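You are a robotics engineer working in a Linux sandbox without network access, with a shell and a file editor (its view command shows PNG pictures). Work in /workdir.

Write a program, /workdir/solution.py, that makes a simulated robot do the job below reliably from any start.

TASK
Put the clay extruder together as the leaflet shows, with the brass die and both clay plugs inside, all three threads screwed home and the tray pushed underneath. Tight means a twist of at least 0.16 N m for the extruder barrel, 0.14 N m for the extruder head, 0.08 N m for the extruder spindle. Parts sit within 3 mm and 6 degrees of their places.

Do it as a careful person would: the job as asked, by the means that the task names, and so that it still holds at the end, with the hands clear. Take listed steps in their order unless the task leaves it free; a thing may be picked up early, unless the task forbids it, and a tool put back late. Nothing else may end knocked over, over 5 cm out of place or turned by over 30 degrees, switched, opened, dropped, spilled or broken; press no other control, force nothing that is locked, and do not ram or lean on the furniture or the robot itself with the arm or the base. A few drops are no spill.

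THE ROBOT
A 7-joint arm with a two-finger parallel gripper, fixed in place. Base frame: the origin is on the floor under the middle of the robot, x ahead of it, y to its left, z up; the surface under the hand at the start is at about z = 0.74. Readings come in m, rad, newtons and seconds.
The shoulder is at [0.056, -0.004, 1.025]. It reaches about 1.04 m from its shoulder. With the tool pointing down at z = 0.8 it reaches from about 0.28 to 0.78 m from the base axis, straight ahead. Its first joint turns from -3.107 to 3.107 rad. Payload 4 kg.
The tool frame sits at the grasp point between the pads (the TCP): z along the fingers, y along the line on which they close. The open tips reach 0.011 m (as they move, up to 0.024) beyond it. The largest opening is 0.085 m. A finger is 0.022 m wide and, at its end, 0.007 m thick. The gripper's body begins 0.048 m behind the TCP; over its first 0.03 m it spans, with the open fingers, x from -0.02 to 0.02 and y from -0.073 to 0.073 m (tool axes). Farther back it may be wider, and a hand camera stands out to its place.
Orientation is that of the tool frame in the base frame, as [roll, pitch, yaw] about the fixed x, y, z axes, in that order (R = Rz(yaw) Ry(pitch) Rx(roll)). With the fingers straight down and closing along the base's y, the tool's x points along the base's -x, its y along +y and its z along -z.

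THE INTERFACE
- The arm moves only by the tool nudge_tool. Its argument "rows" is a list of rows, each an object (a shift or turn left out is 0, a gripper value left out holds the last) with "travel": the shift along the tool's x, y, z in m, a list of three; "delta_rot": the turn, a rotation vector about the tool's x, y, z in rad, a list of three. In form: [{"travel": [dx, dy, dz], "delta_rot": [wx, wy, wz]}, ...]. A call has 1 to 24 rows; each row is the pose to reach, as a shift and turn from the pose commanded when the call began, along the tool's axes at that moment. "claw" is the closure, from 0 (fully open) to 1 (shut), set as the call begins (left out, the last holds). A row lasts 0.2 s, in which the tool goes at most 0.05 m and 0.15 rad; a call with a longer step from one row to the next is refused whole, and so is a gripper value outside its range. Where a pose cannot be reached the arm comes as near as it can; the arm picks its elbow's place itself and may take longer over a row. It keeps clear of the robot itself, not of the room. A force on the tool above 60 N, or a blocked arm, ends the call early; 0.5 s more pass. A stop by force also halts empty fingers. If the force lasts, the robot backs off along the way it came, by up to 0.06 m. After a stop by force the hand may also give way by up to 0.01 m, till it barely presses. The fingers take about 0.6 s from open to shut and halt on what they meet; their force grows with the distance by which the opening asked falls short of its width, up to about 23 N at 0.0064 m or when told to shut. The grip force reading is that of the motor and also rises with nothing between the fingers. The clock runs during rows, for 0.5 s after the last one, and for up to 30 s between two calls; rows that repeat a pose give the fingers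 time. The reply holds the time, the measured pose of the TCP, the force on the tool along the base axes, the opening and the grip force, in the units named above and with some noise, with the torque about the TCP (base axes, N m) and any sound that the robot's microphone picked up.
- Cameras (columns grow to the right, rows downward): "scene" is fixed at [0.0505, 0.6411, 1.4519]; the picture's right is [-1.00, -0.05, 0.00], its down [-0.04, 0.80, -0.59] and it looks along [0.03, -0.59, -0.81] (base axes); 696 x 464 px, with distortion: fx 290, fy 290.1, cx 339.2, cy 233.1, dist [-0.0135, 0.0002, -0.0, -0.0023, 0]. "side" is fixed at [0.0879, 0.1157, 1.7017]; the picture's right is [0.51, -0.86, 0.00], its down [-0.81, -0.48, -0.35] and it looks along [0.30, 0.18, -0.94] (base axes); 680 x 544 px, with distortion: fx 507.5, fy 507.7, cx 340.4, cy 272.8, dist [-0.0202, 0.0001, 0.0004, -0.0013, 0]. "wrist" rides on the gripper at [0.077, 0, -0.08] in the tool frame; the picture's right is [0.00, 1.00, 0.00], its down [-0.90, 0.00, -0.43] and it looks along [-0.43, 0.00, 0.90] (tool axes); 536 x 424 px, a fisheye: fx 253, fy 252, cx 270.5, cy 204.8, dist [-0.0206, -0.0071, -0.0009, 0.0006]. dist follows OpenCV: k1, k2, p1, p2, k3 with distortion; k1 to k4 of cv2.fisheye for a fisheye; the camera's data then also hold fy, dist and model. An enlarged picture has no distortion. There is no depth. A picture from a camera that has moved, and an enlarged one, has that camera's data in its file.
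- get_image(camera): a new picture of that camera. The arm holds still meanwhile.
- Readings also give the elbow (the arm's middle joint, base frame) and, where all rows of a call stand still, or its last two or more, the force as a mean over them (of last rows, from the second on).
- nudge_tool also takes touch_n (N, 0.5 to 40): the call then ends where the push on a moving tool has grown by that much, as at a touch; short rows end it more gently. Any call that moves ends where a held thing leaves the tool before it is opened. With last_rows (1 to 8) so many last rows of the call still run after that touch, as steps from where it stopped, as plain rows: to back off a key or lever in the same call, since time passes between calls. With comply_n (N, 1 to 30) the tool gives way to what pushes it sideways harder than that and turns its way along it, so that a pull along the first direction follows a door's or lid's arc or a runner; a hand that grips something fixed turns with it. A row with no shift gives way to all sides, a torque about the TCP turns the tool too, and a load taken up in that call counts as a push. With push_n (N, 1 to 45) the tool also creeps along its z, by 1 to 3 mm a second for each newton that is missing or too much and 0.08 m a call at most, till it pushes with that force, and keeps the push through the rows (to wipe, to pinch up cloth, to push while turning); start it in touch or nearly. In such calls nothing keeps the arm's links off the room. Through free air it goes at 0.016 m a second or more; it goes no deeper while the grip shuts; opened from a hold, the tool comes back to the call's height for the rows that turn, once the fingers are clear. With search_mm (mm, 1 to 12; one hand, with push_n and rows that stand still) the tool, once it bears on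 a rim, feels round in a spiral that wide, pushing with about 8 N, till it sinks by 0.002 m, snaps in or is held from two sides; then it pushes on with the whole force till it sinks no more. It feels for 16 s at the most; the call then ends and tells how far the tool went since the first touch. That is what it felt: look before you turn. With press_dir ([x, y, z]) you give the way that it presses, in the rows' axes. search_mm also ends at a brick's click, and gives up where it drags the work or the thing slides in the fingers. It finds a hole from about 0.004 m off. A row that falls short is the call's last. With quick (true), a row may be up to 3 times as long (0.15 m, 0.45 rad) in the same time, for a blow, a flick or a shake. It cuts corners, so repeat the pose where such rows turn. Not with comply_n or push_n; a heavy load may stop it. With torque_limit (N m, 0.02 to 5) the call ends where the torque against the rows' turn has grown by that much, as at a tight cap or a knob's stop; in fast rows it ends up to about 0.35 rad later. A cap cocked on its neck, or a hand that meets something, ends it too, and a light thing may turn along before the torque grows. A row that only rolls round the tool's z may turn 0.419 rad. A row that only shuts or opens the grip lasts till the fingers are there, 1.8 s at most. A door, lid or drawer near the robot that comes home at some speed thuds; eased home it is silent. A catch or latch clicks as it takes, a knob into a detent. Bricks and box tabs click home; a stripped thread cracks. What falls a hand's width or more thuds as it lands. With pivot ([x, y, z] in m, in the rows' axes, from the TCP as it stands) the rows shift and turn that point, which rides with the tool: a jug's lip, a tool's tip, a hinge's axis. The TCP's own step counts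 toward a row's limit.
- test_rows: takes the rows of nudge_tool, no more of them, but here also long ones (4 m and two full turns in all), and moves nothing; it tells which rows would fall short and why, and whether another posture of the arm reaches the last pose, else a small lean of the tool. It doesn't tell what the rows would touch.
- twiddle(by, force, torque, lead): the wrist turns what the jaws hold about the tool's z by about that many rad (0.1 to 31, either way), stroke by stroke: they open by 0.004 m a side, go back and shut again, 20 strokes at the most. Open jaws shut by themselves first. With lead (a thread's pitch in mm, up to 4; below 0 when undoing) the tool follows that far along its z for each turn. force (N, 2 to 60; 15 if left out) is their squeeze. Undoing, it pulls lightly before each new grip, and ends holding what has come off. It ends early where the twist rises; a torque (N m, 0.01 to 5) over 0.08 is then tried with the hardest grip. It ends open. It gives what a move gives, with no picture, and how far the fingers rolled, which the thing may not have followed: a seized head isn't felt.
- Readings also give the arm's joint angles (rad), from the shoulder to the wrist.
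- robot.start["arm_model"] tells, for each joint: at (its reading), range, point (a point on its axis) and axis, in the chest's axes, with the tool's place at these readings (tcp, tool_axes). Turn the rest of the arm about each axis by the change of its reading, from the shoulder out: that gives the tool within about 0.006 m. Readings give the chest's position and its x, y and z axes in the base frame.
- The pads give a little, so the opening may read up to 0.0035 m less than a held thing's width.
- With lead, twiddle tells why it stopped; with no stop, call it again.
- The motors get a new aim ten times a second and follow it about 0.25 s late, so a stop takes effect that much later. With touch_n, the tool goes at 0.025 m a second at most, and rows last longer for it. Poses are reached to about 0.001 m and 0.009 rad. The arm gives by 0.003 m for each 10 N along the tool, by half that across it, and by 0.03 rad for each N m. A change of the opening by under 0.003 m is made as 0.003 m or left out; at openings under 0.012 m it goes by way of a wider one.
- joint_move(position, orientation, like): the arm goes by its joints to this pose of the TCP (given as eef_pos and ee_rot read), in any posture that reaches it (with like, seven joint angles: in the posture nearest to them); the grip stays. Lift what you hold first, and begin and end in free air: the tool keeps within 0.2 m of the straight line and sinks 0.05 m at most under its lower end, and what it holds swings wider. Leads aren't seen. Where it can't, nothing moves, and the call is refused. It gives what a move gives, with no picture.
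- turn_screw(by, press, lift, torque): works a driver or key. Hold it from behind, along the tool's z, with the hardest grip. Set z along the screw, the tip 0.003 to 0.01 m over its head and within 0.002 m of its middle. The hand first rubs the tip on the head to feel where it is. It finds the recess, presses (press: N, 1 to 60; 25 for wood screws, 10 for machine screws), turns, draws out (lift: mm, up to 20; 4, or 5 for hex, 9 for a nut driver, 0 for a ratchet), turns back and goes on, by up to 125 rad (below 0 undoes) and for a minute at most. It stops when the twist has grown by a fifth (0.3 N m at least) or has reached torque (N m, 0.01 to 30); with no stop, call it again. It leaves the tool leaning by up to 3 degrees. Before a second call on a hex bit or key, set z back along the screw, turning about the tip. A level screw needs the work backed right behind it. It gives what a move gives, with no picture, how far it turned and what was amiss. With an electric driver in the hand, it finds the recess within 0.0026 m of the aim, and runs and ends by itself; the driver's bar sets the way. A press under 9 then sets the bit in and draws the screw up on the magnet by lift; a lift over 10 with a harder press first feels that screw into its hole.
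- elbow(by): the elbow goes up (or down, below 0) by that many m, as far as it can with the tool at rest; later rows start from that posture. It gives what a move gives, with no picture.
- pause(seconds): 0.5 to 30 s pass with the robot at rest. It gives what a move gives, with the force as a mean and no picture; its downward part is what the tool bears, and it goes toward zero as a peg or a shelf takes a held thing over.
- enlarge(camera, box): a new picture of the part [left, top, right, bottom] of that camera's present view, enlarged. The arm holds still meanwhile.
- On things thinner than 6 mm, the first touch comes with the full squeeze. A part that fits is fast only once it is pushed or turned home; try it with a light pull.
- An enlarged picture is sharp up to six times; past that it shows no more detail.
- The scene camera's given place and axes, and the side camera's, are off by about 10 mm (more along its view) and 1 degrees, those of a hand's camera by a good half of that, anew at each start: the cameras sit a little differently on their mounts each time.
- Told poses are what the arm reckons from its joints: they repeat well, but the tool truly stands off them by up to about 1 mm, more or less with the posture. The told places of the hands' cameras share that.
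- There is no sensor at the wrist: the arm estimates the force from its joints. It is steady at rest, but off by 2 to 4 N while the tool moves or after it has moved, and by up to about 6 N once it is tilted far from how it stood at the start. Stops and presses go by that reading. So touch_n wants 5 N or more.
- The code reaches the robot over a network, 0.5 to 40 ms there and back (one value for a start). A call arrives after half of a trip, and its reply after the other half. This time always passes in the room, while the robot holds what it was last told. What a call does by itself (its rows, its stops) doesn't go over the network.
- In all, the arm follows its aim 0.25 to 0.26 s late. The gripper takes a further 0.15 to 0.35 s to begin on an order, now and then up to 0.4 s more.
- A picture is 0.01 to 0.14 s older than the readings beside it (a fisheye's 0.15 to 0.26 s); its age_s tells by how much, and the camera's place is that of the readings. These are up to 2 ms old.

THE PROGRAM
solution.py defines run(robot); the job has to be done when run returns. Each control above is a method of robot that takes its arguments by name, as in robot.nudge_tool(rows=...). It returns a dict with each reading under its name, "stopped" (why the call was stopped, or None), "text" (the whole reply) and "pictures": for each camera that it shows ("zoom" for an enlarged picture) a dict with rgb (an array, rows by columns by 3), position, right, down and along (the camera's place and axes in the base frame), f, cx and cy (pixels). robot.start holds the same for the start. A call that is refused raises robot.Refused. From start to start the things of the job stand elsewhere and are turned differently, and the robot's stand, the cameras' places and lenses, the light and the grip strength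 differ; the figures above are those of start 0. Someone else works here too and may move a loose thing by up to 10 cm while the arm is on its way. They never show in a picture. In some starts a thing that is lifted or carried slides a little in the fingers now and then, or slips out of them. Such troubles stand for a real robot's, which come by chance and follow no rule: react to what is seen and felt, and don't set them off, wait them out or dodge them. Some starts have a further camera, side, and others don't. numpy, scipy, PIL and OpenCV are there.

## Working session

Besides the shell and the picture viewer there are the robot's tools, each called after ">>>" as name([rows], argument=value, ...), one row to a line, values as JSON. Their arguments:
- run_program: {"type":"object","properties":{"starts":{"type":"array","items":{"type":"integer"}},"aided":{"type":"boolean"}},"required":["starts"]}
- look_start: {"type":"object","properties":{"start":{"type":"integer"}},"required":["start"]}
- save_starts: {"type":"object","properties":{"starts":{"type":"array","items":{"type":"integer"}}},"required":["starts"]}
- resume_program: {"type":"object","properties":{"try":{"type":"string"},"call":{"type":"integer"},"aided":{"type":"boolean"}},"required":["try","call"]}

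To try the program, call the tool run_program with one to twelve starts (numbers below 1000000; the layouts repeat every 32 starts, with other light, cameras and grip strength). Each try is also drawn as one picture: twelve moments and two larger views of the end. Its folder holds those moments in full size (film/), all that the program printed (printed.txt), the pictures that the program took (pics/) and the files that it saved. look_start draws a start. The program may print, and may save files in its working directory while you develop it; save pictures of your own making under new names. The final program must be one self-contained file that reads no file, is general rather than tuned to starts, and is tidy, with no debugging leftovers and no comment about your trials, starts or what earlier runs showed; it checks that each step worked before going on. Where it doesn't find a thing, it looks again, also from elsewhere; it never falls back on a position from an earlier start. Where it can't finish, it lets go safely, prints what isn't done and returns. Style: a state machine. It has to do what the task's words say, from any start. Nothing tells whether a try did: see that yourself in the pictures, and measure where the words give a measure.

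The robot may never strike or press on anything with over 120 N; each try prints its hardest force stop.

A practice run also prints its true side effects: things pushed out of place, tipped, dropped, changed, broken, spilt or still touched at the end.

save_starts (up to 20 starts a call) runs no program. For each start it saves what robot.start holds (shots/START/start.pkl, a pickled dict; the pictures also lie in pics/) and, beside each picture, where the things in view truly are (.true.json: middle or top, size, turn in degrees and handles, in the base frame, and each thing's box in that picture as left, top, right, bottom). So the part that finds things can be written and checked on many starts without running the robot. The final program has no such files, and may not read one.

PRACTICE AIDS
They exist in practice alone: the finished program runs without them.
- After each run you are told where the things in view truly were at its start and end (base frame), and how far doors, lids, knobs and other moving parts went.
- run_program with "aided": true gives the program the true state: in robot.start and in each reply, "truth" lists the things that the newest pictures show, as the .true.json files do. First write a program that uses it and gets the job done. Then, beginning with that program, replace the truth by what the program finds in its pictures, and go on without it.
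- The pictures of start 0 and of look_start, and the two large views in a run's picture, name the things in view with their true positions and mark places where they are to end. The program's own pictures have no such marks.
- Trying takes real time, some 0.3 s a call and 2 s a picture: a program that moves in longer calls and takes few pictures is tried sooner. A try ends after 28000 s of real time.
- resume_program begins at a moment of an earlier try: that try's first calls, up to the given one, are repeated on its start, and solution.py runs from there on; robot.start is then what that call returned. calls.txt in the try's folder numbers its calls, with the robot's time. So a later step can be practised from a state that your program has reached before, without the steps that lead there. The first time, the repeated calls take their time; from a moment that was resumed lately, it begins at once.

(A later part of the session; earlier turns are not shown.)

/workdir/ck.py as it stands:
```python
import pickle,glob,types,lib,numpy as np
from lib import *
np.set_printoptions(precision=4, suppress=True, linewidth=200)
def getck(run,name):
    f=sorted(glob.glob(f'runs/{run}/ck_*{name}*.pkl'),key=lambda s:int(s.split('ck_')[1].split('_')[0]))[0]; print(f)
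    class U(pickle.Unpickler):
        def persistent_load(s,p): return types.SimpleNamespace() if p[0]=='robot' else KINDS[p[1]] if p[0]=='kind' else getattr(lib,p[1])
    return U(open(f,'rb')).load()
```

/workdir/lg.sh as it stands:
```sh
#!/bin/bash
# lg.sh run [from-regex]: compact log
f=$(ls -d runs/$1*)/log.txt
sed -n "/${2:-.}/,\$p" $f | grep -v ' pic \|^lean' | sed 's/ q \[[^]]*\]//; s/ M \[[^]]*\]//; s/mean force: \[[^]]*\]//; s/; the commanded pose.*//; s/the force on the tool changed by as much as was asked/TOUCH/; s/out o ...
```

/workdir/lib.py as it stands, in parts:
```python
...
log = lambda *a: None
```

```bash
cd /workdir && cat src/40_scene.py src/45_look.py src/47_chart.py
```

```text
# ---------------------------------------------------------------- what is on the table

@dataclass(frozen=True)
class Pinch:
    """A way to hold a round part, in mm and degrees."""
    width: float
    height: float       # of the point on the part's axis that lies between the pads
    inset: float        # how far the fingertips pass that point
    leans: tuple        # of the tool from the part's axis; 0 is from the top
    offset: float = 0   # of the pads, away from the table, so that their corners clear it


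@dataclass(frozen=True)
class Kind:
    name: str
    shape: Shape
    colours: tuple = ()
    rests: tuple = (0,)         # tilts in which it may be found
    period: int = 0             # the turn about its axis after which it looks the same; 0 if round
    pinches: tuple = ()
    set_downs: tuple = (0,)     # tilts at which it may be let go on the table, the best first


def either_way(*leans):
    return tuple(side * lean for lean in leans for side in (1, -1))


SLIGHT = (0, *either_way(8, 16), 26)
ANY_WAY = (0, 12, 24, 36, 90, 147, 163, 180)
KINDS = {kind.name: kind for kind in [
    Kind("stand", STAND),
    Kind("holder", HOLDER),
    Kind("tray", TRAY, ("yellow",), (0,), 180,
         (Pinch(2.6, 15, 4, (40, 34)), Pinch(2.6, 15, 4, (-40, -34)))),
    Kind("barrel", BARREL, ("grey",), (0, 84, 95, 106, 180), 0,
         (Pinch(44, 74, 12, SLIGHT), Pinch(44, 48, 13, either_way(45, 60, 75, 90)),
          Pinch(44, 48, 6, either_way(45, 60, 75, 90)), Pinch(44, 42, 13, either_way(110, 135)),
          Pinch(44, 42, 6, either_way(110, 135))), (0, 95)),
    Kind("head", HEAD, ("red",), ANY_WAY, 0,
         (Pinch(55, 11, 6, SLIGHT), Pinch(55, 13, 6, either_way(45, 60), 3),
          Pinch(24.8, 23, 5, SLIGHT), Pinch(55, 7, 8, either_way(90, 110, 135, 160))), (0, 25, 50, 90)),
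    Kind("die", DIE, ("yellow",), ANY_WAY, 0,
         (Pinch(41, 12.5, 5.5, SLIGHT), Pinch(41, 12, 4, either_way(45, 60), 4),
          Pinch(41, 9, 10, either_way(90)), Pinch(41, 4.5, 3.5, either_way(135), 5)), (0, 25, 50, 90)),
    Kind("other die", DIE, ("red", "blue"), (0, 12, 24, 36)),
    Kind("spindle", SPINDLE, ("grey",), (0, 74, 180), 60,
         (Pinch(41, 61, 9, SLIGHT), Pinch(41, 61, 8, either_way(35, 50, 75)),
          Pinch(12, 25, 8, either_way(105, 120, 135, 150))), (74, 55, 35)),
    Kind("piston", PISTON, ("green",), (0, 12, 24, 36, 90, 107, 124, 180), 0,
         (Pinch(16, 20, 7, SLIGHT), Pinch(16, 21, 4, either_way(45), 3),
          Pinch(35, 5, 8, either_way(90, 110, 135, 160))), (0, 25, 50, 90)),
    Kind("plug", PLUG, ("grey",), (0, 15, 30, 60, 75, 90), 0,
         (Pinch(34, 19, 6, SLIGHT), Pinch(34, 15, 7, either_way(45, 60, 90))), (0, 30, 90))]}


def all_round(pose):
    """The pose, turned about its own axis in steps."""
    level = np.cross(pose.z, UP)
    if np.linalg.norm(level) > 0.05:
        pose = Pose.of(pose.p, pose.z, level)
    return [pose @ spun(angle * DEG) for angle in range(0, 360, 15)]


@dataclass(eq=False)
class Thing:
    kind: Kind
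    pose: Pose

    shape = property(lambda self: self.kind.shape)
    name = property(lambda self: self.kind.name)
    centre = property(lambda self: self.pose.outer(self.shape.middle))
    points = property(lambda self: self.pose.outer(self.shape.skin))
    tilt = property(lambda self: angle_between(self.pose.z, UP))

    def alike(self):
        """The poses in which the thing would offer the same hold."""
        if self.kind.period and self.tilt < 25 * DEG:
            return [self.pose @ spun(angle * DEG) for angle in range(0, 360, self.kind.period)]
        if self.shape is PLUG:
            return all_round(self.pose) + all_round(self.pose.shifted(PLUG.height * self.pose.z) @ pitched(np.pi))
        return all_round(self.pose)


class Scene:
    def __init__(self):
        self.stand = None           # the stand's pose
        self.stack = []             # (kind, height) of the parts that are in place
        self.loose = []
        self.boards = []
        self.clutter = np.zeros((0, 3))
        self.table = None           # the outline of the table's top

    def on_stand(self, height, depth=0.0):
        return self.stand @ Pose(np.array([0, depth, height]) * MM)

    def fixed(self):
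        if self.stand is None:
            return []
        return [Thing(kind, self.on_stand(height)) for kind, height in [(KINDS["stand"], 0), *self.stack]]

    def top(self):
        """The highest part of the stack that shows from all sides."""
        return [thing for thing in self.fixed() if thing.shape in (STAND, BARREL, HEAD)][-1]

    def all(self, name):
        return [thing for thing in self.loose if thing.name == name]

    @contextmanager
    def including(self, thing):
        """Counts the thing as an obstacle for a while."""
        self.loose.append(thing)
        try:
            yield
        finally:
            self.loose.remove(thing)

    def floor(self, points, margin=0.0):
        """The height of the table, the board or the stand's plate under each point."""
        height = np.full(np.shape(points)[:-1], TABLE_Z)
        slabs = [(board, BOARD, BOARD_TOP) for board in self.boards]
        for pose, shape, top in slabs + [(self.stand, STAND, PLATE_TOP)] * bool(self.stand):
            over = (np.abs(pose.inner(points)[..., :2]) < shape.high[:2] + margin).all(-1)
            height = np.where(over, TABLE_Z + top, height)
        return height

    def resting(self, shape, pose):
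        """The pose, raised or lowered until the shape touches the table or a board."""
        points = pose.outer(shape.skin)
        return pose.shifted(UP * (self.floor(points) - points[:, 2]).max())

    def near(self, point, *without):
        """(shape, pose) of the things that may hide what is at the point."""
        return [(thing.shape, thing.pose) for thing in self.fixed() + self.loose
                if thing not in without and thing.shape is not HOLDER
                and np.linalg.norm((thing.centre - point)[:2]) < 0.13]

    def room(self, *without):
        clouds = [thing.points for thing in self.fixed() + self.loose if thing not in without]
        return Room(self, np.vstack(clouds + [self.clutter]))


class Room:
    """Tells how near the hand and its load come to everything else."""
    FAR = 0.03
    SHARES = np.array(np.meshgrid(*[[0, 0.5, 1]] * 3)).reshape(3, -1).T

    def __init__(self, scene, points):
        self.scene = scene
        self.points = points

    def distance(self, frame, low, high):
        local = frame.inner(self.points)
        local = local[((local > low.min(0) - self.FAR) & (local < high.max(0) + self.FAR)).all(1)]
        outside = np.maximum(np.maximum(low[:, None] - local, local - high[:, None]), 0)
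        return np.sqrt((outside ** 2).sum(2).min(initial=self.FAR ** 2))

    def headroom(self, frame, low, high):
        """How high each box is over the table and the boards."""
        points = frame.outer(low[:, None] + self.SHARES * (high - low)[:, None])
        return (points[..., 2] - self.scene.floor(points, 4 * MM)).min(1)

    def gap(self, tool, opening):
        """The hand's clearance; the fingers may come nearer to the table than the rest."""
        low, high = hand_boxes(opening)
        headroom = self.headroom(tool, low, high)
        least = min(4 * (headroom[:6].min() - 1 * MM), headroom[6:].min() - 5 * MM)
        return least if least <= 0 else min(least, self.distance(tool, low, high))

    def load_gap(self, shape, pose):
        """The load's clearance, as of a box for the tray and a cylinder for the rest."""
        low, high = shape.low[None], shape.high[None]
        headroom = self.headroom(pose, low, high)[0]
        if shape is TRAY:
            return min(headroom, self.distance(pose, low, high))
        x, y, z = pose.inner(self.points).T
        outside = np.hypot(x, y) - shape.high[:2].max(), np.maximum(-z, z - shape.height)
        return min(headroom, self.FAR, np.hypot(*np.maximum(outside, 0)).min())


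# ---------------------------------------------------------------- finding a thing's pose

def resting_guesses(scene, kind, eye, spot):
    """The poses in which a thing can lie with its patch of colour in line with eye and spot."""
    patch = UP * 61 * MM if kind.shape is SPINDLE else kind.shape.middle
    guesses = []
    for tilt in kind.rests:
        if tilt % 180:
            ways = range(0, 360, 6 if kind.shape.size > 0.075 else 24 if tilt < 30 else 15)
        else:
            ways = range(0, kind.period, 5) or [0]
        for way in ways:
            pose = spun(way * DEG) @ pitched(tilt * DEG) @ spun(30 * DEG)
            height = spot[2]
            for _ in range(2):
                point = eye + (spot - eye) * (height - eye[2]) / (spot[2] - eye[2])
                pose = scene.resting(kind.shape, Pose(point - pose.R @ patch, pose.R))
                height = pose.outer(patch)[2]
            guesses.append(pose)
    return guesses


def find_pose(scene, kind, view, eye, spot, beside=()):
    """The best fit of a thing that lies somehow near the line from the eye to the spot."""
    reach = 6 * MM + 0.16 * kind.shape.size
    guesses = search(kind.shape, view, resting_guesses(scene, kind, eye, spot), grid(reach), beside)
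    level = [pose for sign in (1, -1) for pose in [p for p in guesses if sign * p.z[2] > 0.999][:1]]
    fits = []
    for pose in level + [pose for pose in guesses[:5] if pose not in level]:
        flat = pose in level
        prior = spread([5, 5, 1.5], [1, 1, 5]) if flat else spread([5, 5, 2.5], [6, 6, 6])
        fit = refine(kind.shape, view, scene.resting(kind.shape, pose), prior, beside)
        fits.append(replace(fit, merit=fit.merit + 3 * flat))
    return max(fits, key=lambda fit: fit.merit, default=Fit(Pose(spot)))


def fit_stand(view, stand, turns=range(0, 180, 4), depths=(-24, -8, 8, 24), reach=0.04):
    """The stand's best fit in a view that may be off in any way; turns in degrees, depths in mm."""
    guesses = [(stand @ spun(angle * DEG)).shifted(depth * MM * unit(stand.p - view.eye.p))
               for angle in turns for depth in depths]
    return fit_shape(STAND, view, guesses, grid(reach), spread([6, 6, 8], [1, 1, 2]))


def calibrate(camera, views, spot):
    """Finds the camera's true mount, and the stand's pose, from several views of the stand."""
    points = STAND.points[::25]

    def unknowns(x):
        return nudged(camera.told_mount, x[:6], camera.told_mount.p), Pose(np.r_[x[6:8], TABLE_Z]) @ spun(x[8])

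    def misfit(x):
        mount, pose = unknowns(x)
        errors = [unit((tool @ mount).inner(pose.outer(points))) - seen for tool, seen in sights]
        return np.r_[np.ravel(errors) / 0.01, x[:3] / (8 * MM), x[3:6] / (0.7 * DEG)]

    camera.mount = camera.told_mount
    rough = max((fit_stand(view, levelled(Pose(spot))) for view in views[:2]), key=lambda fit: fit.merit).pose
    x = np.r_[np.zeros(6), rough.p[:2], bearing(rough.x)]
    for turns, depths, reach in (((0, -2, 2), range(-36, 37, 6), 0.03), ((0,), (0,), 6 * MM), ((0,), (0,), 3 * MM)):
        ways = [[fit_stand(view, unknowns(x)[1] @ spun(flip), turns, depths, reach) for view in views]
                for flip in (0, np.pi)]
        flip = np.argmax([sum(fit.merit for fit in fits) for fits in ways])
        log('calibrate', np.round([[fit.support for fit in fits] for fits in ways], 2).tolist())
        x[8] += flip * np.pi
        sights = [(view.told @ camera.told_mount.inverse(), unit(view.eye.inner(fit.pose.outer(points))))
                  for view, fit in zip(views, ways[flip]) if fit.support > 0.45]
        if len(sights) < 3:
            raise Setback("the stand is not seen well enough to measure it")
        x = least_squares(misfit, x, loss="soft_l1", x_scale=0.01).x
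        camera.mount = unknowns(x)[0]
    return unknowns(x)[1]


# ---------------------------------------------------------------- charting the table by colour

# Tints (log red/green, log blue/green, brightness), from glare to shade.
PALETTE = {
    "table": [(-.12, -.24, -.05), (-.09, -.21, 0), (-.18, -.28, -.11), (-.2, -.25, -.2)],
    "wood": [(.11, -.32, .07), (.16, -.42, .04), (.22, -.5, -.04), (.32, -.62, -.12)],
    "teal": [(-.18, .01, -.01), (-.09, -.03, .02), (-.29, .05, -.1), (-.35, 0, -.3)],
    "yellow": [(.04, -.55, .09), (.08, -.8, .05), (.16, -1.15, -.01), (.28, -1.55, -.13)],
    "grey": [(0, 0, .14), (.03, -.13, .07), (.02, -.08, .02), (.07, -.08, -.04), (.08, -.06, -.12),
             (.05, 0, -.3)],
    "green": [(-.13, -.4, .03), (-.33, -.36, 0), (-.55, -.5, -.05), (-.9, -.75, -.15)],
    "red": [(.3, -.16, .04), (.7, -.28, -.05), (1.3, -.33, -.17)],
    "blue": [(-.45, .2, .06), (-.85, .6, -.08)]}


def colour_names(view):
    """The palette's name for each pixel, with table and wood taken as the light's measure."""
    logs = np.log(view.smooth + 8)
    a, b, light = logs[..., 0] - logs[..., 1], logs[..., 2] - logs[..., 1], logs.mean(2) / 4
    tints = np.dstack([a, b, light])
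    table = (a < -0.05) & (b < -0.1) & (light > 0.875)
    wood = (a > 0.05) & (a < 0.3) & (b > -0.65) & (b < -0.22) & (light > 1.15)
    if min(table.sum(), wood.sum()) > 500:
        tints -= (np.median(tints[table], 0) + np.median(tints[wood], 0)) / 2 - [0.01, -0.3, 0]
    else:
        tints -= [0, 0, 1.2]
    gaps = [np.min([((tints - np.float32(tint)) ** 2).sum(2) for tint in shades], 0)
            for shades in PALETTE.values()]
    return np.array(list(PALETTE))[np.argmin(gaps, 0)]


def disc(radius):
    return cv2.getStructuringElement(cv2.MORPH_ELLIPSE, (2 * round(radius / Chart.CELL) + 1,) * 2)


def patches(mask, least_radius, least_area):
    """The mask's connected patches, less what is thinner than the radius, the largest first."""
    opened = cv2.morphologyEx(mask.astype(np.uint8), cv2.MORPH_OPEN, disc(least_radius))
    _, labels, stats, _ = cv2.connectedComponentsWithStats(opened)
    areas = stats[1:, cv2.CC_STAT_AREA] * Chart.CELL ** 2
    return [Chart.GRID[labels == k + 1] for k in np.argsort(-areas) if areas[k] > least_area]


def outline_of(points):
    return cv2.convexHull(np.float32(points[:, :2]))[:, 0]


def depth_inside(outline, points):
    """How far the points lie inside a convex outline."""
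    sides = unit(np.roll(outline, -1, 0) - outline)
    inward = sides[:, ::-1] * [-1, 1]
    return (np.asarray(points)[..., :2] @ inward.T - (outline * inward).sum(1)).min(-1)


class Chart:
    """A wide view's colours, laid out on the plane of the boards' tops."""
    CELL = 3 * MM
    REACH = 1.2
    GRID = np.dstack(np.meshgrid(*[np.arange(-REACH, REACH, CELL)] * 2, [TABLE_Z + BOARD_TOP]))

    def __init__(self, view):
        self.view, self.eye = view, view.eye.p
        self.near = np.linalg.norm(self.GRID[..., :2] - self.eye[:2], axis=2)
        seen = self.near < 0.7
        seen[seen] = view.shows(self.GRID[seen])
        u, v = np.round(view.pixels(self.GRID[seen])).astype(int).T
        names = colour_names(view)[v, u]
        self.masks = {name: np.zeros_like(seen) for name in PALETTE}
        for name, mask in self.masks.items():
            mask[seen] = names == name

    @classmethod
    def area(cls, outline):
        cells = np.round((outline + cls.REACH) / cls.CELL).astype(np.int32)
        return cv2.fillConvexPoly(np.zeros(cls.GRID.shape[:2], np.uint8), cells, 1)

    def shadow(self, points):
        """Where the points appear on the chart."""
        rays = points - self.eye
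        return self.eye + rays * ((TABLE_Z + BOARD_TOP - self.eye[2]) / rays[:, 2:])

    def claim(self, points, colours=PALETTE):
        """Takes what the points cover off the chart."""
        area = cv2.dilate(self.area(outline_of(self.shadow(points))), disc(3 * MM)) > 0
        for colour in colours:
            self.masks[colour][area] = False

    def is_bare(self, points):
        """Whether the view shows nothing but table or wood at all these points."""
        cells = np.clip((self.shadow(points)[:, :2] + self.REACH) / self.CELL, 0, len(self.near) - 1)
        column, row = cells.astype(int).T
        return (self.masks["table"][row, column] | self.masks["wood"][row, column]).all()


@dataclass
class Sighting:
    """A patch of colour that may be a part."""
    colour: str
    chart: Chart
    spot: np.ndarray


def next_sighting(charts, colour, area):
    """The patch of that colour in the area that is likeliest to be a part, or None."""
    def doubt(sighting):
        spot, eye = sighting.spot, sighting.chart.eye
        ray = spot + np.linspace(0, 0.07, 8)[:, None] * unit(eye - spot)
        glare = any(chart.is_bare(ray) for chart in charts)
        return glare + np.linalg.norm((spot - eye)[:2])

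    for radius in (12 * MM, 3 * MM):
        found = [Sighting(colour, chart, patch.mean(0)) for chart in charts
                 for patch in patches(chart.masks[colour] & area & (chart.near < 0.45), radius, 4e-4)]
        if found:
            return min(found, key=doubt)
    return None


def anywhere(charts, colour):
    return np.any([chart.masks[colour] for chart in charts], 0)


def find_table(charts):
    found = patches(anywhere(charts, "table"), 9 * MM, 0.01)
    if not found:
        raise Setback("the table is not in view")
    return outline_of(np.vstack(found))


def find_boards(charts, table):
    boards = []
    for patch in patches(anywhere(charts, "wood") & (Chart.area(table) > 0), 15 * MM, 0.04):
        centre, (width, length), angle = cv2.minAreaRect(np.float32(patch[:, :2]))
        guess = Pose(np.r_[centre, TABLE_Z]) @ spun((angle + 90 * (width > length)) * DEG)
        view = min(charts, key=lambda chart: np.linalg.norm(chart.eye - guess.p)).view
        guesses = [guess @ spun(step * DEG) for step in range(-6, 7, 2)]
        boards.append(fit_shape(BOARD, view, guesses, grid(0.02), spread([8, 8, 1], [0.2, 0.2, 3])).pose)
    return boards


def find_leaflet(chart, table):
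    """Points on the leaflet, which leans back from the edge that faces the camera."""
    paper = np.any([chart.masks[colour] for colour in ("grey", "red", "teal")], 0) & (Chart.area(table) > 0)
    paper = cv2.morphologyEx(paper.astype(np.uint8), cv2.MORPH_CLOSE, disc(6 * MM))
    for patch in patches(ndimage.binary_fill_holes(paper), 33 * MM, 0.03)[:1]:
        feet = []
        for angle in bearing(patch.mean(0) - chart.eye) + np.arange(-50, 51) * DEG:
            depths = np.sort(patch @ heading(angle))
            marks = depths[0] + np.arange(0, 0.08, 1.5 * MM)
            before, at, after = (np.searchsorted(depths, marks + k * 9 * MM) for k in (-1, 0, 1))
            widening = (after - at) - (at - before)
            feet.append((widening.max(), angle, marks[widening.argmax()]))
        _, angle, depth = max(feet)
        foot = Pose(depth * heading(angle) + TABLE_Z * UP) @ spun(angle - np.pi / 2)
        along, behind, _ = foot.inner(patch).T
        along = along[behind < 0.035]
        return foot.outer([[x, 0.36 * z, z] for z in np.arange(0, 0.28, 8 * MM)
                           for x in np.arange(along.min() - 0.012, along.max() + 0.016, 8 * MM)])
    return np.zeros((0, 3))


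def find_cloth(charts, table):
    """Points on a box round any yellow thing that is too large to be a part."""
    found = patches(anywhere(charts, "yellow") & (Chart.area(table) > 0), 21 * MM, 0.018)[:1]
    return np.vstack([np.zeros((0, 3))] + [patch[::5] + z * UP for patch in found for z in (0, 0.03, 0.06)])
```

```bash
cd /workdir && ls && ls runs 2>/dev/null | tail -30; cat ev.sh; cat t10.py
```

```text
__pycache__
build.sh
ck.py
cols.py
data.py
dev
e1.py
e2.py
e3.py
ed.py
ev.sh
fm.py
lay.py
lay2.py
lg.sh
lib.py
m1.py
m2.py
m3.py
m4.py
m5.py
m6.py
measure.py
mont.py
pics
runs
sh.py
shots
solution.py
src
src_015
start0
t1.py
t10.py
t11.py
t12.py
t13.py
t2.py
t3.py
t4.py
t5.py
t6.py
t7.py
t8.py
t8b.py
t8c.py
t9.py
tr.py
v
015_start149
015_start152
015_start157
015_start158
015_start224
015_start227
016_start132
016_start133
016_start134
016_start135
016_start136
016_start137
016_start138
016_start139
016_start140
016_start141
016_start144
016_start157
017_start133
017_start145
017_start146
017_start147
017_start148
017_start150
017_start151
017_start153
017_start154
017_start155
017_start156
017_start159
#!/bin/bash
# ev.sh run [from-regex] [lines]: events only
f=$(ls -d runs/$1*)/log.txt
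sed -n "/${2:-.}/,\$p" $f | grep -v '^CKPT' | awk '/^#/{n=$1; if($0~/twidd/){sub(/ \[.* q \[/," q [");sub(/mean force: \[[^]]*\]/,"");print} else if($0~/heard/){print n,"heard",$NF}; next} /^==/{print $0,n;next} {print}' | grep -v '^eef_pos\|^ee_rot\|^ft_force\|^mean force\|^moment\|^width\|^gripper_f\|^joint\|^elbow\|^chest\|^stopped in' | sed 's/np.float64//g; s/array//g; s/  */ /g; s/\([0-9]\.[0-9][0-9][0-9]\)[0-9]*/\1/g' | cut -c1-190 | head -${3:-70}
from ck import *
A=getck('017_start146','RECOVER'); H=A.hand; sc=A.scene; P=A.planner; K=P.kinematics
print(A.arm.pose.p,A.arm.joints,K.solve(A.arm.pose),K.slack(K.solve(A.arm.pose)),A.arm.pose.R,K.low,K.high)
for h in (0,1.0,1.1,1.15): print(P.raised(A.arm.pose,h))
```

```bash
cd /workdir && python3 t10.py; grep -h -A1 '^insert' runs/01[5-7]_*/log.txt | grep '^insert\|^searched' | sed 's/np.float64//g; s/\([0-9]\.[0-9][0-9]\)[0-9]*/\1/g' | awk '{print}' | sort -k2,2 -k4,4n | awk '{printf "%s %s %s | ", $1=="searched"?"S":$2, $1=="searched"?$3:$4, $1=="searched"?"":$6; } END{print ""}' | fold -w 200; grep -l searched runs/01[5-7]_*/log.txt
```

```text
runs/017_start146/ck_2_RECOVER_die.pkl
[0.459  0.0397 1.0539] [-0.656  0.415 -1.1    1.548  0.37   1.407  2.669] [ 0.0967  0.2269 -0.      1.5723 -0.0037  1.3421  3.0422] 0.01213727071252313 [[-1.      0.0036  0.    ]
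 [ 0.0036  1.      0.0036]
 [ 0.      0.0036 -1.    ]] [-3.0543 -2.1991 -3.0543  0.0349 -3.0543 -2.042  -3.0543] [3.0543 2.1991 3.0543 2.5307 3.0543 2.042  3.0543]
None
None
None
None
barrel 56.67 55.5 | barrel 57.26 55.5 | barrel 57.66 55.5 | barrel 57.67 55.5 | barrel 57.95 55.5 | barrel 58.16 55.5 | barrel 58.25 55.5 | barrel 58.45 55.5 | barrel 58.48 55.5 | barrel 58.52 55.5 | 
barrel 58.60 55.5 | barrel 58.61 55.5 | barrel 58.62 55.5 | barrel 58.62 58.5 | barrel 58.64 55.5 | barrel 58.67 55.5 | barrel 58.79 55.5 | barrel 58.83 55.5 | barrel 58.94 55.5 | barrel 59.04 55.5 | 
barrel 59.10 59.5 | barrel 59.11 55.5 | barrel 59.29 55.5 | barrel 59.39 55.5 | barrel 59.42 55.5 | barrel 59.78 55.5 | barrel 59.86 55.5 | barrel 60.37 55.5 | barrel 71.46 55.5 | die 58.88 58.8 | die
 59.30 57.8 | die 59.42 58.8 | die 59.95 58.8 | die 59.97 57.8 | die 60.09 58.8 | die 60.16 57.8 | die 60.19 57.8 | die 60.27 59.8 | die 60.38 58.8 | die 60.44 58.8 | die 60.44 58.8 | die 60.49 59.8 |
 die 60.51 59.8 | die 60.52 57.8 | die 60.53 59.8 | die 60.54 57.8 | die 60.66 58.8 | die 60.67 58.8 | die 60.68 56.8 | die 60.69 57.8 | die 60.73 58.8 | die 60.76 58.8 | die 60.76 59.8 | die 60.77 59
.8 | die 61.23 59.8 | die 61.27 59.8 | die 61.75 60.8 | die 61.77 58.8 | die 62.61 57.8 | head 135.15 133.5 | head 135.21 133.5 | head 135.26 133.5 | head 135.29 133.5 | head 135.30 133.5 | head 135.3
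0 133.5 | head 135.57 133.5 | head 135.72 133.5 | head 135.85 133.5 | head 136.01 133.5 | head 136.04 133.5 | head 136.18 133.5 | head 136.19 133.5 | head 136.31 133.5 | head 136.33 133.5 | head 136.3
7 133.5 | head 136.38 133.5 | head 136.46 133.5 | head 136.60 133.5 | head 136.72 133.5 | head 136.76 133.5 | head 136.96 133.5 | head 136.99 133.5 | head 137.14 133.5 | head 137.75 133.5 | head 138.6
5 133.5 | head 139.13 133.5 | head 139.46 133.5 | piston 130.91 132 | piston 131.30 132 | piston 131.38 132 | piston 131.39 132 | piston 131.42 132 | piston 131.44 132 | piston 131.52 132 | piston 131
.57 132 | piston 131.63 132 | piston 131.65 132 | piston 131.66 132 | piston 131.70 132 | piston 131.70 132 | piston 131.74 132 | piston 131.76 132 | piston 131.79 132 | piston 131.79 132 | piston 131
.82 132 | piston 131.85 132 | piston 131.94 132 | piston 131.94 132 | piston 131.98 132 | piston 131.99 132 | piston 132.03 132 | piston 132.08 132 | piston 132.35 132 | piston 132.63 132 | piston 132
.72 132 | piston 132.89 132 | plug 130.81 132 | plug 130.85 132 | plug 131.14 132 | plug 131.25 132 | plug 131.26 132 | plug 131.30 132 | plug 131.33 132 | plug 131.33 132 | plug 131.34 132 | plug 131
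.35 132 | plug 131.36 132 | plug 131.37 132 | plug 131.39 132 | plug 131.41 132 | plug 131.42 132 | plug 131.42 132 | plug 131.42 132 | plug 131.43 132 | plug 131.45 132 | plug 131.47 132 | plug 131.4
9 132 | plug 131.49 132 | plug 131.51 132 | plug 131.58 132 | plug 131.61 132 | plug 131.63 132 | plug 131.65 132 | plug 131.69 132 | plug 131.74 132 | plug 131.78 132 | plug 131.79 132 | plug 131.80 
132 | plug 131.80 132 | plug 131.80 132 | plug 131.86 132 | plug 131.87 132 | plug 131.88 132 | plug 131.90 132 | plug 131.94 132 | plug 131.96 132 | plug 131.97 132 | plug 131.97 132 | plug 131.98 13
2 | plug 131.99 132 | plug 132.05 132 | plug 132.06 132 | plug 132.07 132 | plug 132.13 132 | plug 132.14 132 | plug 132.17 132 | plug 132.18 132 | plug 132.21 132 | plug 132.28 132 | plug 132.30 132 
| plug 132.41 132 | plug 132.42 132 | plug 132.48 132 | spindle 153.42 151.5 | spindle 153.57 151.5 | spindle 154.49 151.5 | spindle 154.57 151.5 | spindle 154.65 151.5 | spindle 154.66 151.5 | spindl
e 154.76 151.5 | spindle 154.78 151.5 | spindle 154.80 151.5 | spindle 155.06 151.5 | spindle 155.35 151.5 | spindle 155.35 151.5 | spindle 155.40 151.5 | spindle 155.42 151.5 | spindle 155.44 151.5 |
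 spindle 155.64 151.5 | spindle 155.67 151.5 | spindle 155.77 151.5 | spindle 155.83 151.5 | spindle 155.92 151.5 | spindle 155.92 151.5 | spindle 156.16 151.5 | spindle 156.18 151.5 | spindle 156.26 
151.5 | spindle 156.35 151.5 | spindle 156.53 151.5 | spindle 156.75 151.5 | spindle 156.83 151.5 | spindle 160.67 151.5 | 
runs/015_start149/log.txt
runs/015_start158/log.txt
runs/015_start227/log.txt
runs/016_start134/log.txt
runs/016_start135/log.txt
runs/016_start137/log.txt
runs/017_start145/log.txt
runs/017_start150/log.txt
runs/017_start156/log.txt
runs/017_start159/log.txt
```

```bash
cd /workdir && ./ev.sh 017_start156 'INSERT spindle' 50
```

```text
== INSERT spindle 
share 0.926
sight head 0.52 32 [ 0.8 -0.7 -1.1]
hold spindle 0.49 12 0.49 10 [ 0.3 0.3 -0.3 -0.2 -0.1 0. ] [ 0.3 0.3 -0.4 -0.2 -0.1 0. ]
insert spindle foot 156.833 lowest 151.5 [ 0.4 3.1 -1.8]
searched foot 156.833 None
== SCREW spindle #224
#225 540.8/906 twidd 0 {'by': 6.9, 'lead': 2.5, 'torque': 0.14} q [ 0.92 0.73 0.48 1.09 -0.3 1.39 -2.24] | fingers rolled: 6.894 | strokes: 3
#233 576.8/958 twidd 0 {'by': 6.9, 'lead': 2.5, 'torque': 0.14} q [ 0.92 0.74 0.49 1.11 -0.33 1.37 -2.23] | fingers rolled: 6.894 | strokes: 3
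#239 610.5/1009 twidd 0 {'by': 6.9, 'lead': 2.5, 'torque': 0.14} q [ 0.89 0.74 0.44 1.1 -0.3 1.37 -2.25] | fingers rolled: 6.894 | strokes: 3
#247 641.6/1053 twidd 0 {'by': 6.9, 'lead': 2.5, 'torque': 0.14} q [ 0.88 0.74 0.41 1.1 -0.28 1.36 -1.86] | fingers rolled: 3.875 | strokes: 3 | stopped: the twist at the wrist rose to the t
== CHECK spindle #251
sight head 0.43 26 [0.3 6. 0.1]
check spindle 0.62 42 foot 146.44 seat 144 tilt 0.5 [0.1 0.7] least 0.33
== REGRIP spindle #254
sight spindle 0.57 33 [ 1.6 1.3 -0.6]
#261 683.7/1112 twidd 0 {'by': -2.2, 'lead': -2.5, 'torque': 0.28} q [ 0.49 0.76 -0.42 1.08 0.3 1.35 1.12] | fingers rolled: -2.199 | strokes: 3
== SCREW spindle #263
#264 703.1/1148 twidd 0 {'by': 6.9, 'lead': 2.5, 'torque': 0.14} q [ 0.62 0.72 -0.13 1.1 0.1 1.33 -0.04] | fingers rolled: 2.077 | strokes: 3 | stopped: the twist at the wrist rose to the to
== CHECK spindle #267
sight head 0.43 26 [ 1.5 -0. -0.3]
check spindle 0.64 44 foot 144.86 seat 144 tilt 0.7 [-0. -0.2] least 0.33
== FETCH tray #270
take tray lean 40 0.69 [-0.694 2.096 0.985] tilt 0.5 2.3
SETBACK the fingers did not close on the tray as they should
== RECOVER tray #277
== SURVEY tray #281
refind stand 0.36 -5 [ 1.151 0.334 -0.078]
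teal []
teal [(1714, ([0.496, 0.374, 0.752 ]))]
rough 0.3 -52 [0.502 0.373 0.756]
refind stand 0.7 111 [ 2.163 0.670 -1.566]
refind stand 0.62 87 [-0.758 -0.038 -1.669]
survey boards [(([0.279, 0.532, 0.739]), 130), (([0.659, 0.103, 0.739]), 133)] clutter [2100, 2958]
identify blue [0.139 0.526] [('other die', (0.86), 68)] T 1 [0.141 0.527 0.759]
identify red [0.251 0.393] [('head', (0.17), -44), ('other die', (0.82), 64)] T 0 [0.250 0.397 0.758]
identify yellow [0.693 0.049] [('tray', (0.79), 140), ('die', (0.12), -14)] T 0 [0.690 0.055 0.761]
== FETCH tray #312
take tray lean 40 0.72 [ 0.029 -1.008 -0.228] tilt 0.2 2.0
hold tray 0.61 52 0.65 66 [-0.2 -0. -0.3 0.7 -1.3 0.6] [ 0.1 0.6 -0.6 0.7 1.4 0.6]
== SLIDE_TRAY tray #321
share 0.792
sight stand 0.74 99 [0.9 0.6 0.5]
hold tray 0.91 128 0.91 134 [ 0.3 -0.5 -0.4 -0.6 0.3 -0.5] [ 0.1 -0.6 0.1 -1.2 0.5 -0.9]
== SEAT_TRAY tray #328
seated [ -0.869 -22.743 11.367] [-2.5 -0.4 -0.6] None
== CHECK_TRAY tray #334
tray 0.56 [ 1.008 0.233 -0.162] 0.77 miss [-0.647 0.245] yaw 0.062
== FINISH #337
```

```bash
cd /workdir && for f in $(grep -l searched runs/01[5-7]_*/log.txt); do echo $f; grep -B12 -A0 '^searched' $f | grep '^insert\|^searched\|sank\|felt\|went\|search' | cut -c1-260; done; ./lg.sh 017_start156 '^#22[2-5] ' 700 | head -20
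```

```text
runs/015_start149/log.txt
insert head foot 139.1312420142552 lowest 133.5 [-0.1  1.7 -1. ]
#275 540.7/782 nudge 3 {'push_n': 8, 'search_mm': 4, 'press_dir': [-0.044984814037660234, 0.01357847521425835, 0.9988953856720197]} [541.1 451.6 900.8] F [-1.4, -3.4, 7.6] M [-0.14, -0.01, -0.01] w55.1 g38 q [ 0.61  0.98 -0.37  0.8   0.27  1.37  0.62] mean for
searched foot 138.54863668970862 None
runs/015_start158/log.txt
insert head foot 139.4679233952083 lowest 133.5 [-1.4  0.   1.6]
#238 476.9/693 nudge 3 {'push_n': 8, 'search_mm': 4, 'press_dir': [-0.13558114487825282, 0.0004035850622830378, 0.9907661632658842]} [491.6 481.1 899.2] F [0.9, 5.2, 5.0] M [0.01, -0.15, -0.06] w54.7 g43 q [ 0.65  0.87 -0.31  1.04  0.15  1.15  0.64] mean force
searched foot 139.2070079461387 None
runs/015_start227/log.txt
insert head foot 138.65485763663332 lowest 133.5 [ 3.6 -0.4 -0.8]
#249 502.6/738 nudge 3 {'push_n': 8, 'search_mm': 4, 'press_dir': [-0.03299401082611982, -0.01958073355244217, 0.9992637240104106]} [447.9 372.1 897.8] F [10.2, 5.3, 4.8] M [-0.36, 0.4, 0.13] w54.7 g24 q [ 0.63  0.65 -0.2   1.44  0.12  1.02  1.05] mean force: 
searched foot 136.06117964483178 None
runs/016_start134/log.txt
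insert spindle foot 156.7506400921106 lowest 151.5 [ 0.8 -0.3  1.8]
#314 671.7/1232 nudge 3 {'push_n': 8, 'search_mm': 4, 'press_dir': [0.023997696066354286, -0.012588694364938587, 0.9996327502426541]} [494.5 420.  969.7] F [-7.0, -6.6, 10.7] M [-0.02, 0.45, 0.01] w42.7 g41 q [ 0.68  0.79 -0.25  0.94  0.2   1.44  1.29] mean fo
searched foot 156.8537415155703 None
runs/016_start135/log.txt
insert die foot 62.61998350077413 lowest 57.8 [-0.1  1.5  1.7]
#70 133.6/268 nudge 3 {'push_n': 8, 'search_mm': 4, 'press_dir': [0.0019999986666669333, -0.008592530667198516, 0.9999610834537846]} [438.9 375.3 830.8] F [-0.1, 1.2, 1.8] M [-0.11, 0.19, 0.02] w40.3 g26 q [ 0.84  0.74  0.1   1.52 -0.08  0.88  0.03] mean force
searched foot 60.71856386166097 stopped in row 3: it sank and bears again, or is held from two sides; the commanded pose is now the measured one
insert barrel foot 71.46873842887058 lowest 55.5 [-1.3  0.5 -1.2]
#135 251.9/470 nudge 3 {'push_n': 8, 'search_mm': 4, 'press_dir': [-0.8572989891886033, -0.008541818793378786, 0.5147479776239046]} [444.1 367.4 850. ] F [-2.4, 1.6, 0.3] M [-0.04, -0.2, 0.07] w42.9 g27 q [ 0.18  0.98 -0.11  1.58 -1.03  1.2   2.5 ] mean force:
searched foot 55.63603924225946 stopped in row 3: it sank and bears again, or is held from two sides; the commanded pose is now the measured one
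runs/016_start137/log.txt
insert spindle foot 156.35008137819239 lowest 151.5 [-1.1  1.6  5.3]
#217 504.9/988 nudge 3 {'push_n': 8, 'search_mm': 4, 'press_dir': [0.006777550291507344, -0.030350206326529846, 0.9995163479343309]} [498.6 409.5 968.4] F [0.6, 0.8, 6.5] M [-0.29, 0.02, 0.05] w42.9 g36 q [ 0.64  0.75 -0.28  1.02  0.21  1.36  1.27] mean force:
searched foot 156.05314292429685 None
runs/017_start145/log.txt
insert spindle foot 156.53582438295632 lowest 151.5 [1.4 0.3 2.5]
#244 550.6/869 nudge 3 {'push_n': 8, 'search_mm': 4, 'press_dir': [0.001999998666666933, -0.001592649731182057, 0.9999967317307427]} [435.7 420.1 969.6] F [-0.2, -2.3, 8.4] M [0.02, 0.3, -0.01] w42.4 g38 q [ 0.71  0.68 -0.25  1.16  0.17  1.32  1.17] mean force
searched foot 156.44057006020927 None
runs/017_start150/log.txt
insert spindle foot 160.6722625245589 lowest 151.5 [ 1.3 -0.7 -1.9]
#252 579.5/927 nudge 3 {'push_n': 8, 'search_mm': 4, 'press_dir': [-0.1355811448782528, -0.000403585062283017, 0.9907661632658838]} [558.  381.9 974.9] F [2.5, -1.8, 5.6] M [0.31, -0.18, 0.04] w42.8 g29 q [ 0.51  0.74 -0.24  1.03  0.11  1.25  0.42] mean force:
searched foot 160.39813722731176 None
runs/017_start156/log.txt
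insert die foot 61.770290962887884 lowest 58.8 [ 0.6  1.1 -3.3]
#59 113.6/236 nudge 3 {'push_n': 8, 'search_mm': 4, 'press_dir': [0.0019999986666669333, 0.007592565454140041, 0.9999691760025197]} [509.7 363.1 830.3] F [0.6, 0.4, -2.3] M [-0.02, 0.22, -0.01] w40.3 g28 q [ 0.67  0.82 -0.01  1.33  0.01  0.97  0.06] mean force
searched foot 60.64794638466242 stopped in row 3: it sank and bears again, or is held from two sides; the commanded pose is now the measured one
insert spindle foot 156.8335353572633 lowest 151.5 [ 0.4  3.1 -1.8]
#224 517.6/857 nudge 3 {'push_n': 8, 'search_mm': 4, 'press_dir': [0.003999989333341867, -0.013592126292286965, 0.9998996220562277]} [510.4 363.  969.2] F [-9.3, -2.3, 5.1] M [-0.12, 0.42, -0.07] w42.8 g28 q [ 0.56  0.72 -0.24  1.09  0.16  1.35  1.22] mean for
searched foot 156.83389266692137 None
runs/017_start159/log.txt
insert die foot 61.754285606539945 lowest 60.8 [-0.2  3.2  1.8]
#73 148.2/287 nudge 3 {'push_n': 8, 'search_mm': 4, 'press_dir': [-0.13609298039779086, -0.0008835726940303873, 0.9906956747547363]} [495.7 470.6 827.6] F [2.6, -4.7, 3.8] M [-0.24, -0.2, 0.14] w40.3 g40 q [ 0.72  0.91 -0.23  1.19  0.25  0.94 -0.21] mean force
searched foot 61.04349982421753 None
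#222 498.4/809 nudge 2 [508.5 360.9 973.9] F [-0.1, 2.1, -2.1] w42.8 g29 
#223 500.5/813 nudge 7 {'touch_n': 7.0} [509. 362.1 969.2] F [0.4, 3.1, -1.8] w42.8 g29 stopped in row 7: TOUCH
insert spindle foot 156.8335353572633 lowest 151.5 [ 0.4 3.1 -1.8]
#224 517.6/857 nudge 3 {'push_n': 8, 'search_mm': 4, 'press_dir': [0.003999989333341867, -0.013592126292286965, 0.9998996220562277]} [510.4 363. 969.2] F [-9.3, -2.3, 5.1] w42.8 g28 | the tool went since the first touch: [0.0015, 0.0009, 0.0]
searched foot 156.83389266692137 None
== SCREW spindle
CKPT SCREW_spindle 224
#225 540.8/906 twidd 0 {'by': 6.9, 'lead': 2.5, 'torque': 0.14} [509.5 368.8 968.2] F [1.1, 2.0, -1.7] w63.6 g0 | fingers rolled: 6.894 | strokes: 3
#226 546.2/910 nudge 24 [508.8 362.2 960.5] F [0.5, 1.7, -2.9] w63.6 g0 
#227 547.9/912 nudge 6 [509. 362.2 960.3] F [-0.8, 2.0, -2.1] w63.6 g0 
#228 549.0/913 elbow 0 {'by': 0.3} [509.2 362.3 960.8] F [-0.6, 1.3, -3.2] w63.6 g0 OOR: row 1
#229 550.0/913 nudge 2 [508.3 362.6 960.8] F [-0.1, 0.6, -2.4] w63.6 g0 
#230 550.9/914 nudge 2 [509.5 361.5 961. ] F [-0.5, 1.2, -1.9] w63.6 g0 
#231 551.8/915 nudge 2 [508.4 362.5 961. ] F [-0.2, 1.5, -2.0] w63.6 g0 
#232 552.7/916 nudge 2 [509.4 362.3 960.8] F [-0.1, 1.9, -2.1] w63.6 g0 
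#233 576.8/958 twidd 0 {'by': 6.9, 'lead': 2.5, 'torque': 0.14} [509.8 369.4 959.8] F [1.3, 1.2, -0.7] w67.6 g0 | fingers rolled: 6.894 | strokes: 3
#234 582.1/963 nudge 24 [508.7 362.4 957.9] F [-1.2, 1.5, -1.2] w67.6 g0 
#235 583.9/964 nudge 6 [509.4 361.6 958.1] F [-0.2, 1.6, -2.5] w67.6 g0 
#236 584.8/965 nudge 2 [509.1 361.6 958.1] F [0.0, 1.7, -2.4] w67.6 g0 
#237 585.7/966 nudge 2 [509.2 362.8 957.9] F [-0.3, 1.5, -3.0] w67.6 g0 
```

```bash
cd /workdir && cat > t14.py <<'EOF'
import re,glob,numpy as np
for f in sorted(glob.glob('runs/01[67]_*/log.txt')):
    prev=None; out=[]; 
    for l in open(f):
        if l.startswith('== SCREW'): out.append('| '+l.split()[2][:3])
        m=re.match(r'#(\d+) \S+ (\w+) .*?\[\s*(-?[\d.]+)\s+(-?[\d.]+)\s+(-?[\d.]+)\s*\] F',l)
        if not m: continue
        p=np.array([float(m.group(k)) for k in (3,4,5)])
        if m.group(2)=='twidd' and prev is not None:
            out.append('%.1f'%np.linalg.norm((p-prev)[:2]))
        prev=p
    print(f.split('/')[1],' '.join(out))
EOF
python3 t14.py
```

```text
016_start132 | bar 0.3 0.2 1.1
016_start133 
016_start134 | bar 1.4 0.5 0.9 | hea 1.0 1.8 1.2 | spi 1.5 1.3 1.0 0.7
016_start135 | bar 0.5 0.8 1.1 | hea 0.8 1.0 1.6 | spi 0.7 2.3 2.0 1.1
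016_start136 | bar 1.2 2.1 1.0 | hea 1.5 1.7 1.7 | spi 1.3 1.6 1.1 1.4
016_start137 | bar 0.4 0.6 0.4 | hea 1.2 1.3 0.6 | spi 1.4 1.3 2.1 2.6
016_start138 | bar 0.5 1.0 0.2 | hea 1.0 1.0 0.5 | spi 0.5 2.3 1.4 1.7
016_start139 | bar 0.8 0.8 1.2 | hea 1.5 1.0 0.9 | spi 0.5 0.6 1.2 0.9
016_start140 | bar 0.4 0.8 0.6 | hea 0.3 0.3 0.6 | spi 1.1 0.3 0.6 0.4
016_start141 | bar 1.5 1.5 2.3 | hea 1.8 0.5 1.0 | spi 1.8 1.6 1.3 1.7
016_start144 | bar 1.1 0.4 1.7 | hea 1.8 0.6 0.7 | spi 0.6 1.0 0.6 1.2
016_start157 | bar 0.4 0.8 0.6 | hea 1.2 0.3 0.2 | spi 1.8 0.7 0.9 0.6
017_start133 | bar 1.7 0.9 0.5 | hea 1.0 0.4 0.2 | spi 0.9 1.1 1.5 1.0
017_start145 | bar 0.9 0.5 0.6 | hea 0.9 0.9 0.7 | spi 0.2 1.1 0.9 2.1
017_start146 
017_start147 | bar 0.9 1.3 0.7 | hea 0.8 1.7 0.2 | spi 1.5 0.1 1.3 1.0
017_start148 | bar 0.6 0.6 1.1 | hea 1.1 0.5 1.3 | spi 0.9 0.7 0.6 0.3
017_start150 | bar 1.5 0.6 1.0 | hea 0.7 0.9 1.1 | spi 1.4 1.9 0.4 1.2
017_start151 | bar 1.3 0.8 2.4 | hea 2.8 1.9 2.6 | spi 2.6 1.6 1.1 1.9
017_start153 | bar 1.0 1.0 0.9 | hea 1.7 0.9 0.7 | spi 2.0 1.2 0.9 1.2
017_start154 | bar 0.6 0.7 0.3 | hea 1.1 1.5 0.6 | spi 1.4 1.4 1.2 1.5
017_start155 | bar 0.3 1.0 0.8 | hea 0.8 0.5 0.1 | spi 0.8 1.1 0.6 0.5
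017_start156 | bar 1.2 0.7 0.3 | hea 0.7 0.6 0.5 | spi 5.9 7.1 6.8 6.9 0.6 | spi 1.0
017_start159 | bar 1.0 1.0 0.6 | hea 2.7 0.4 1.1 | spi 1.0 1.7 1.2 0.6 0.3 | spi 0.2
```

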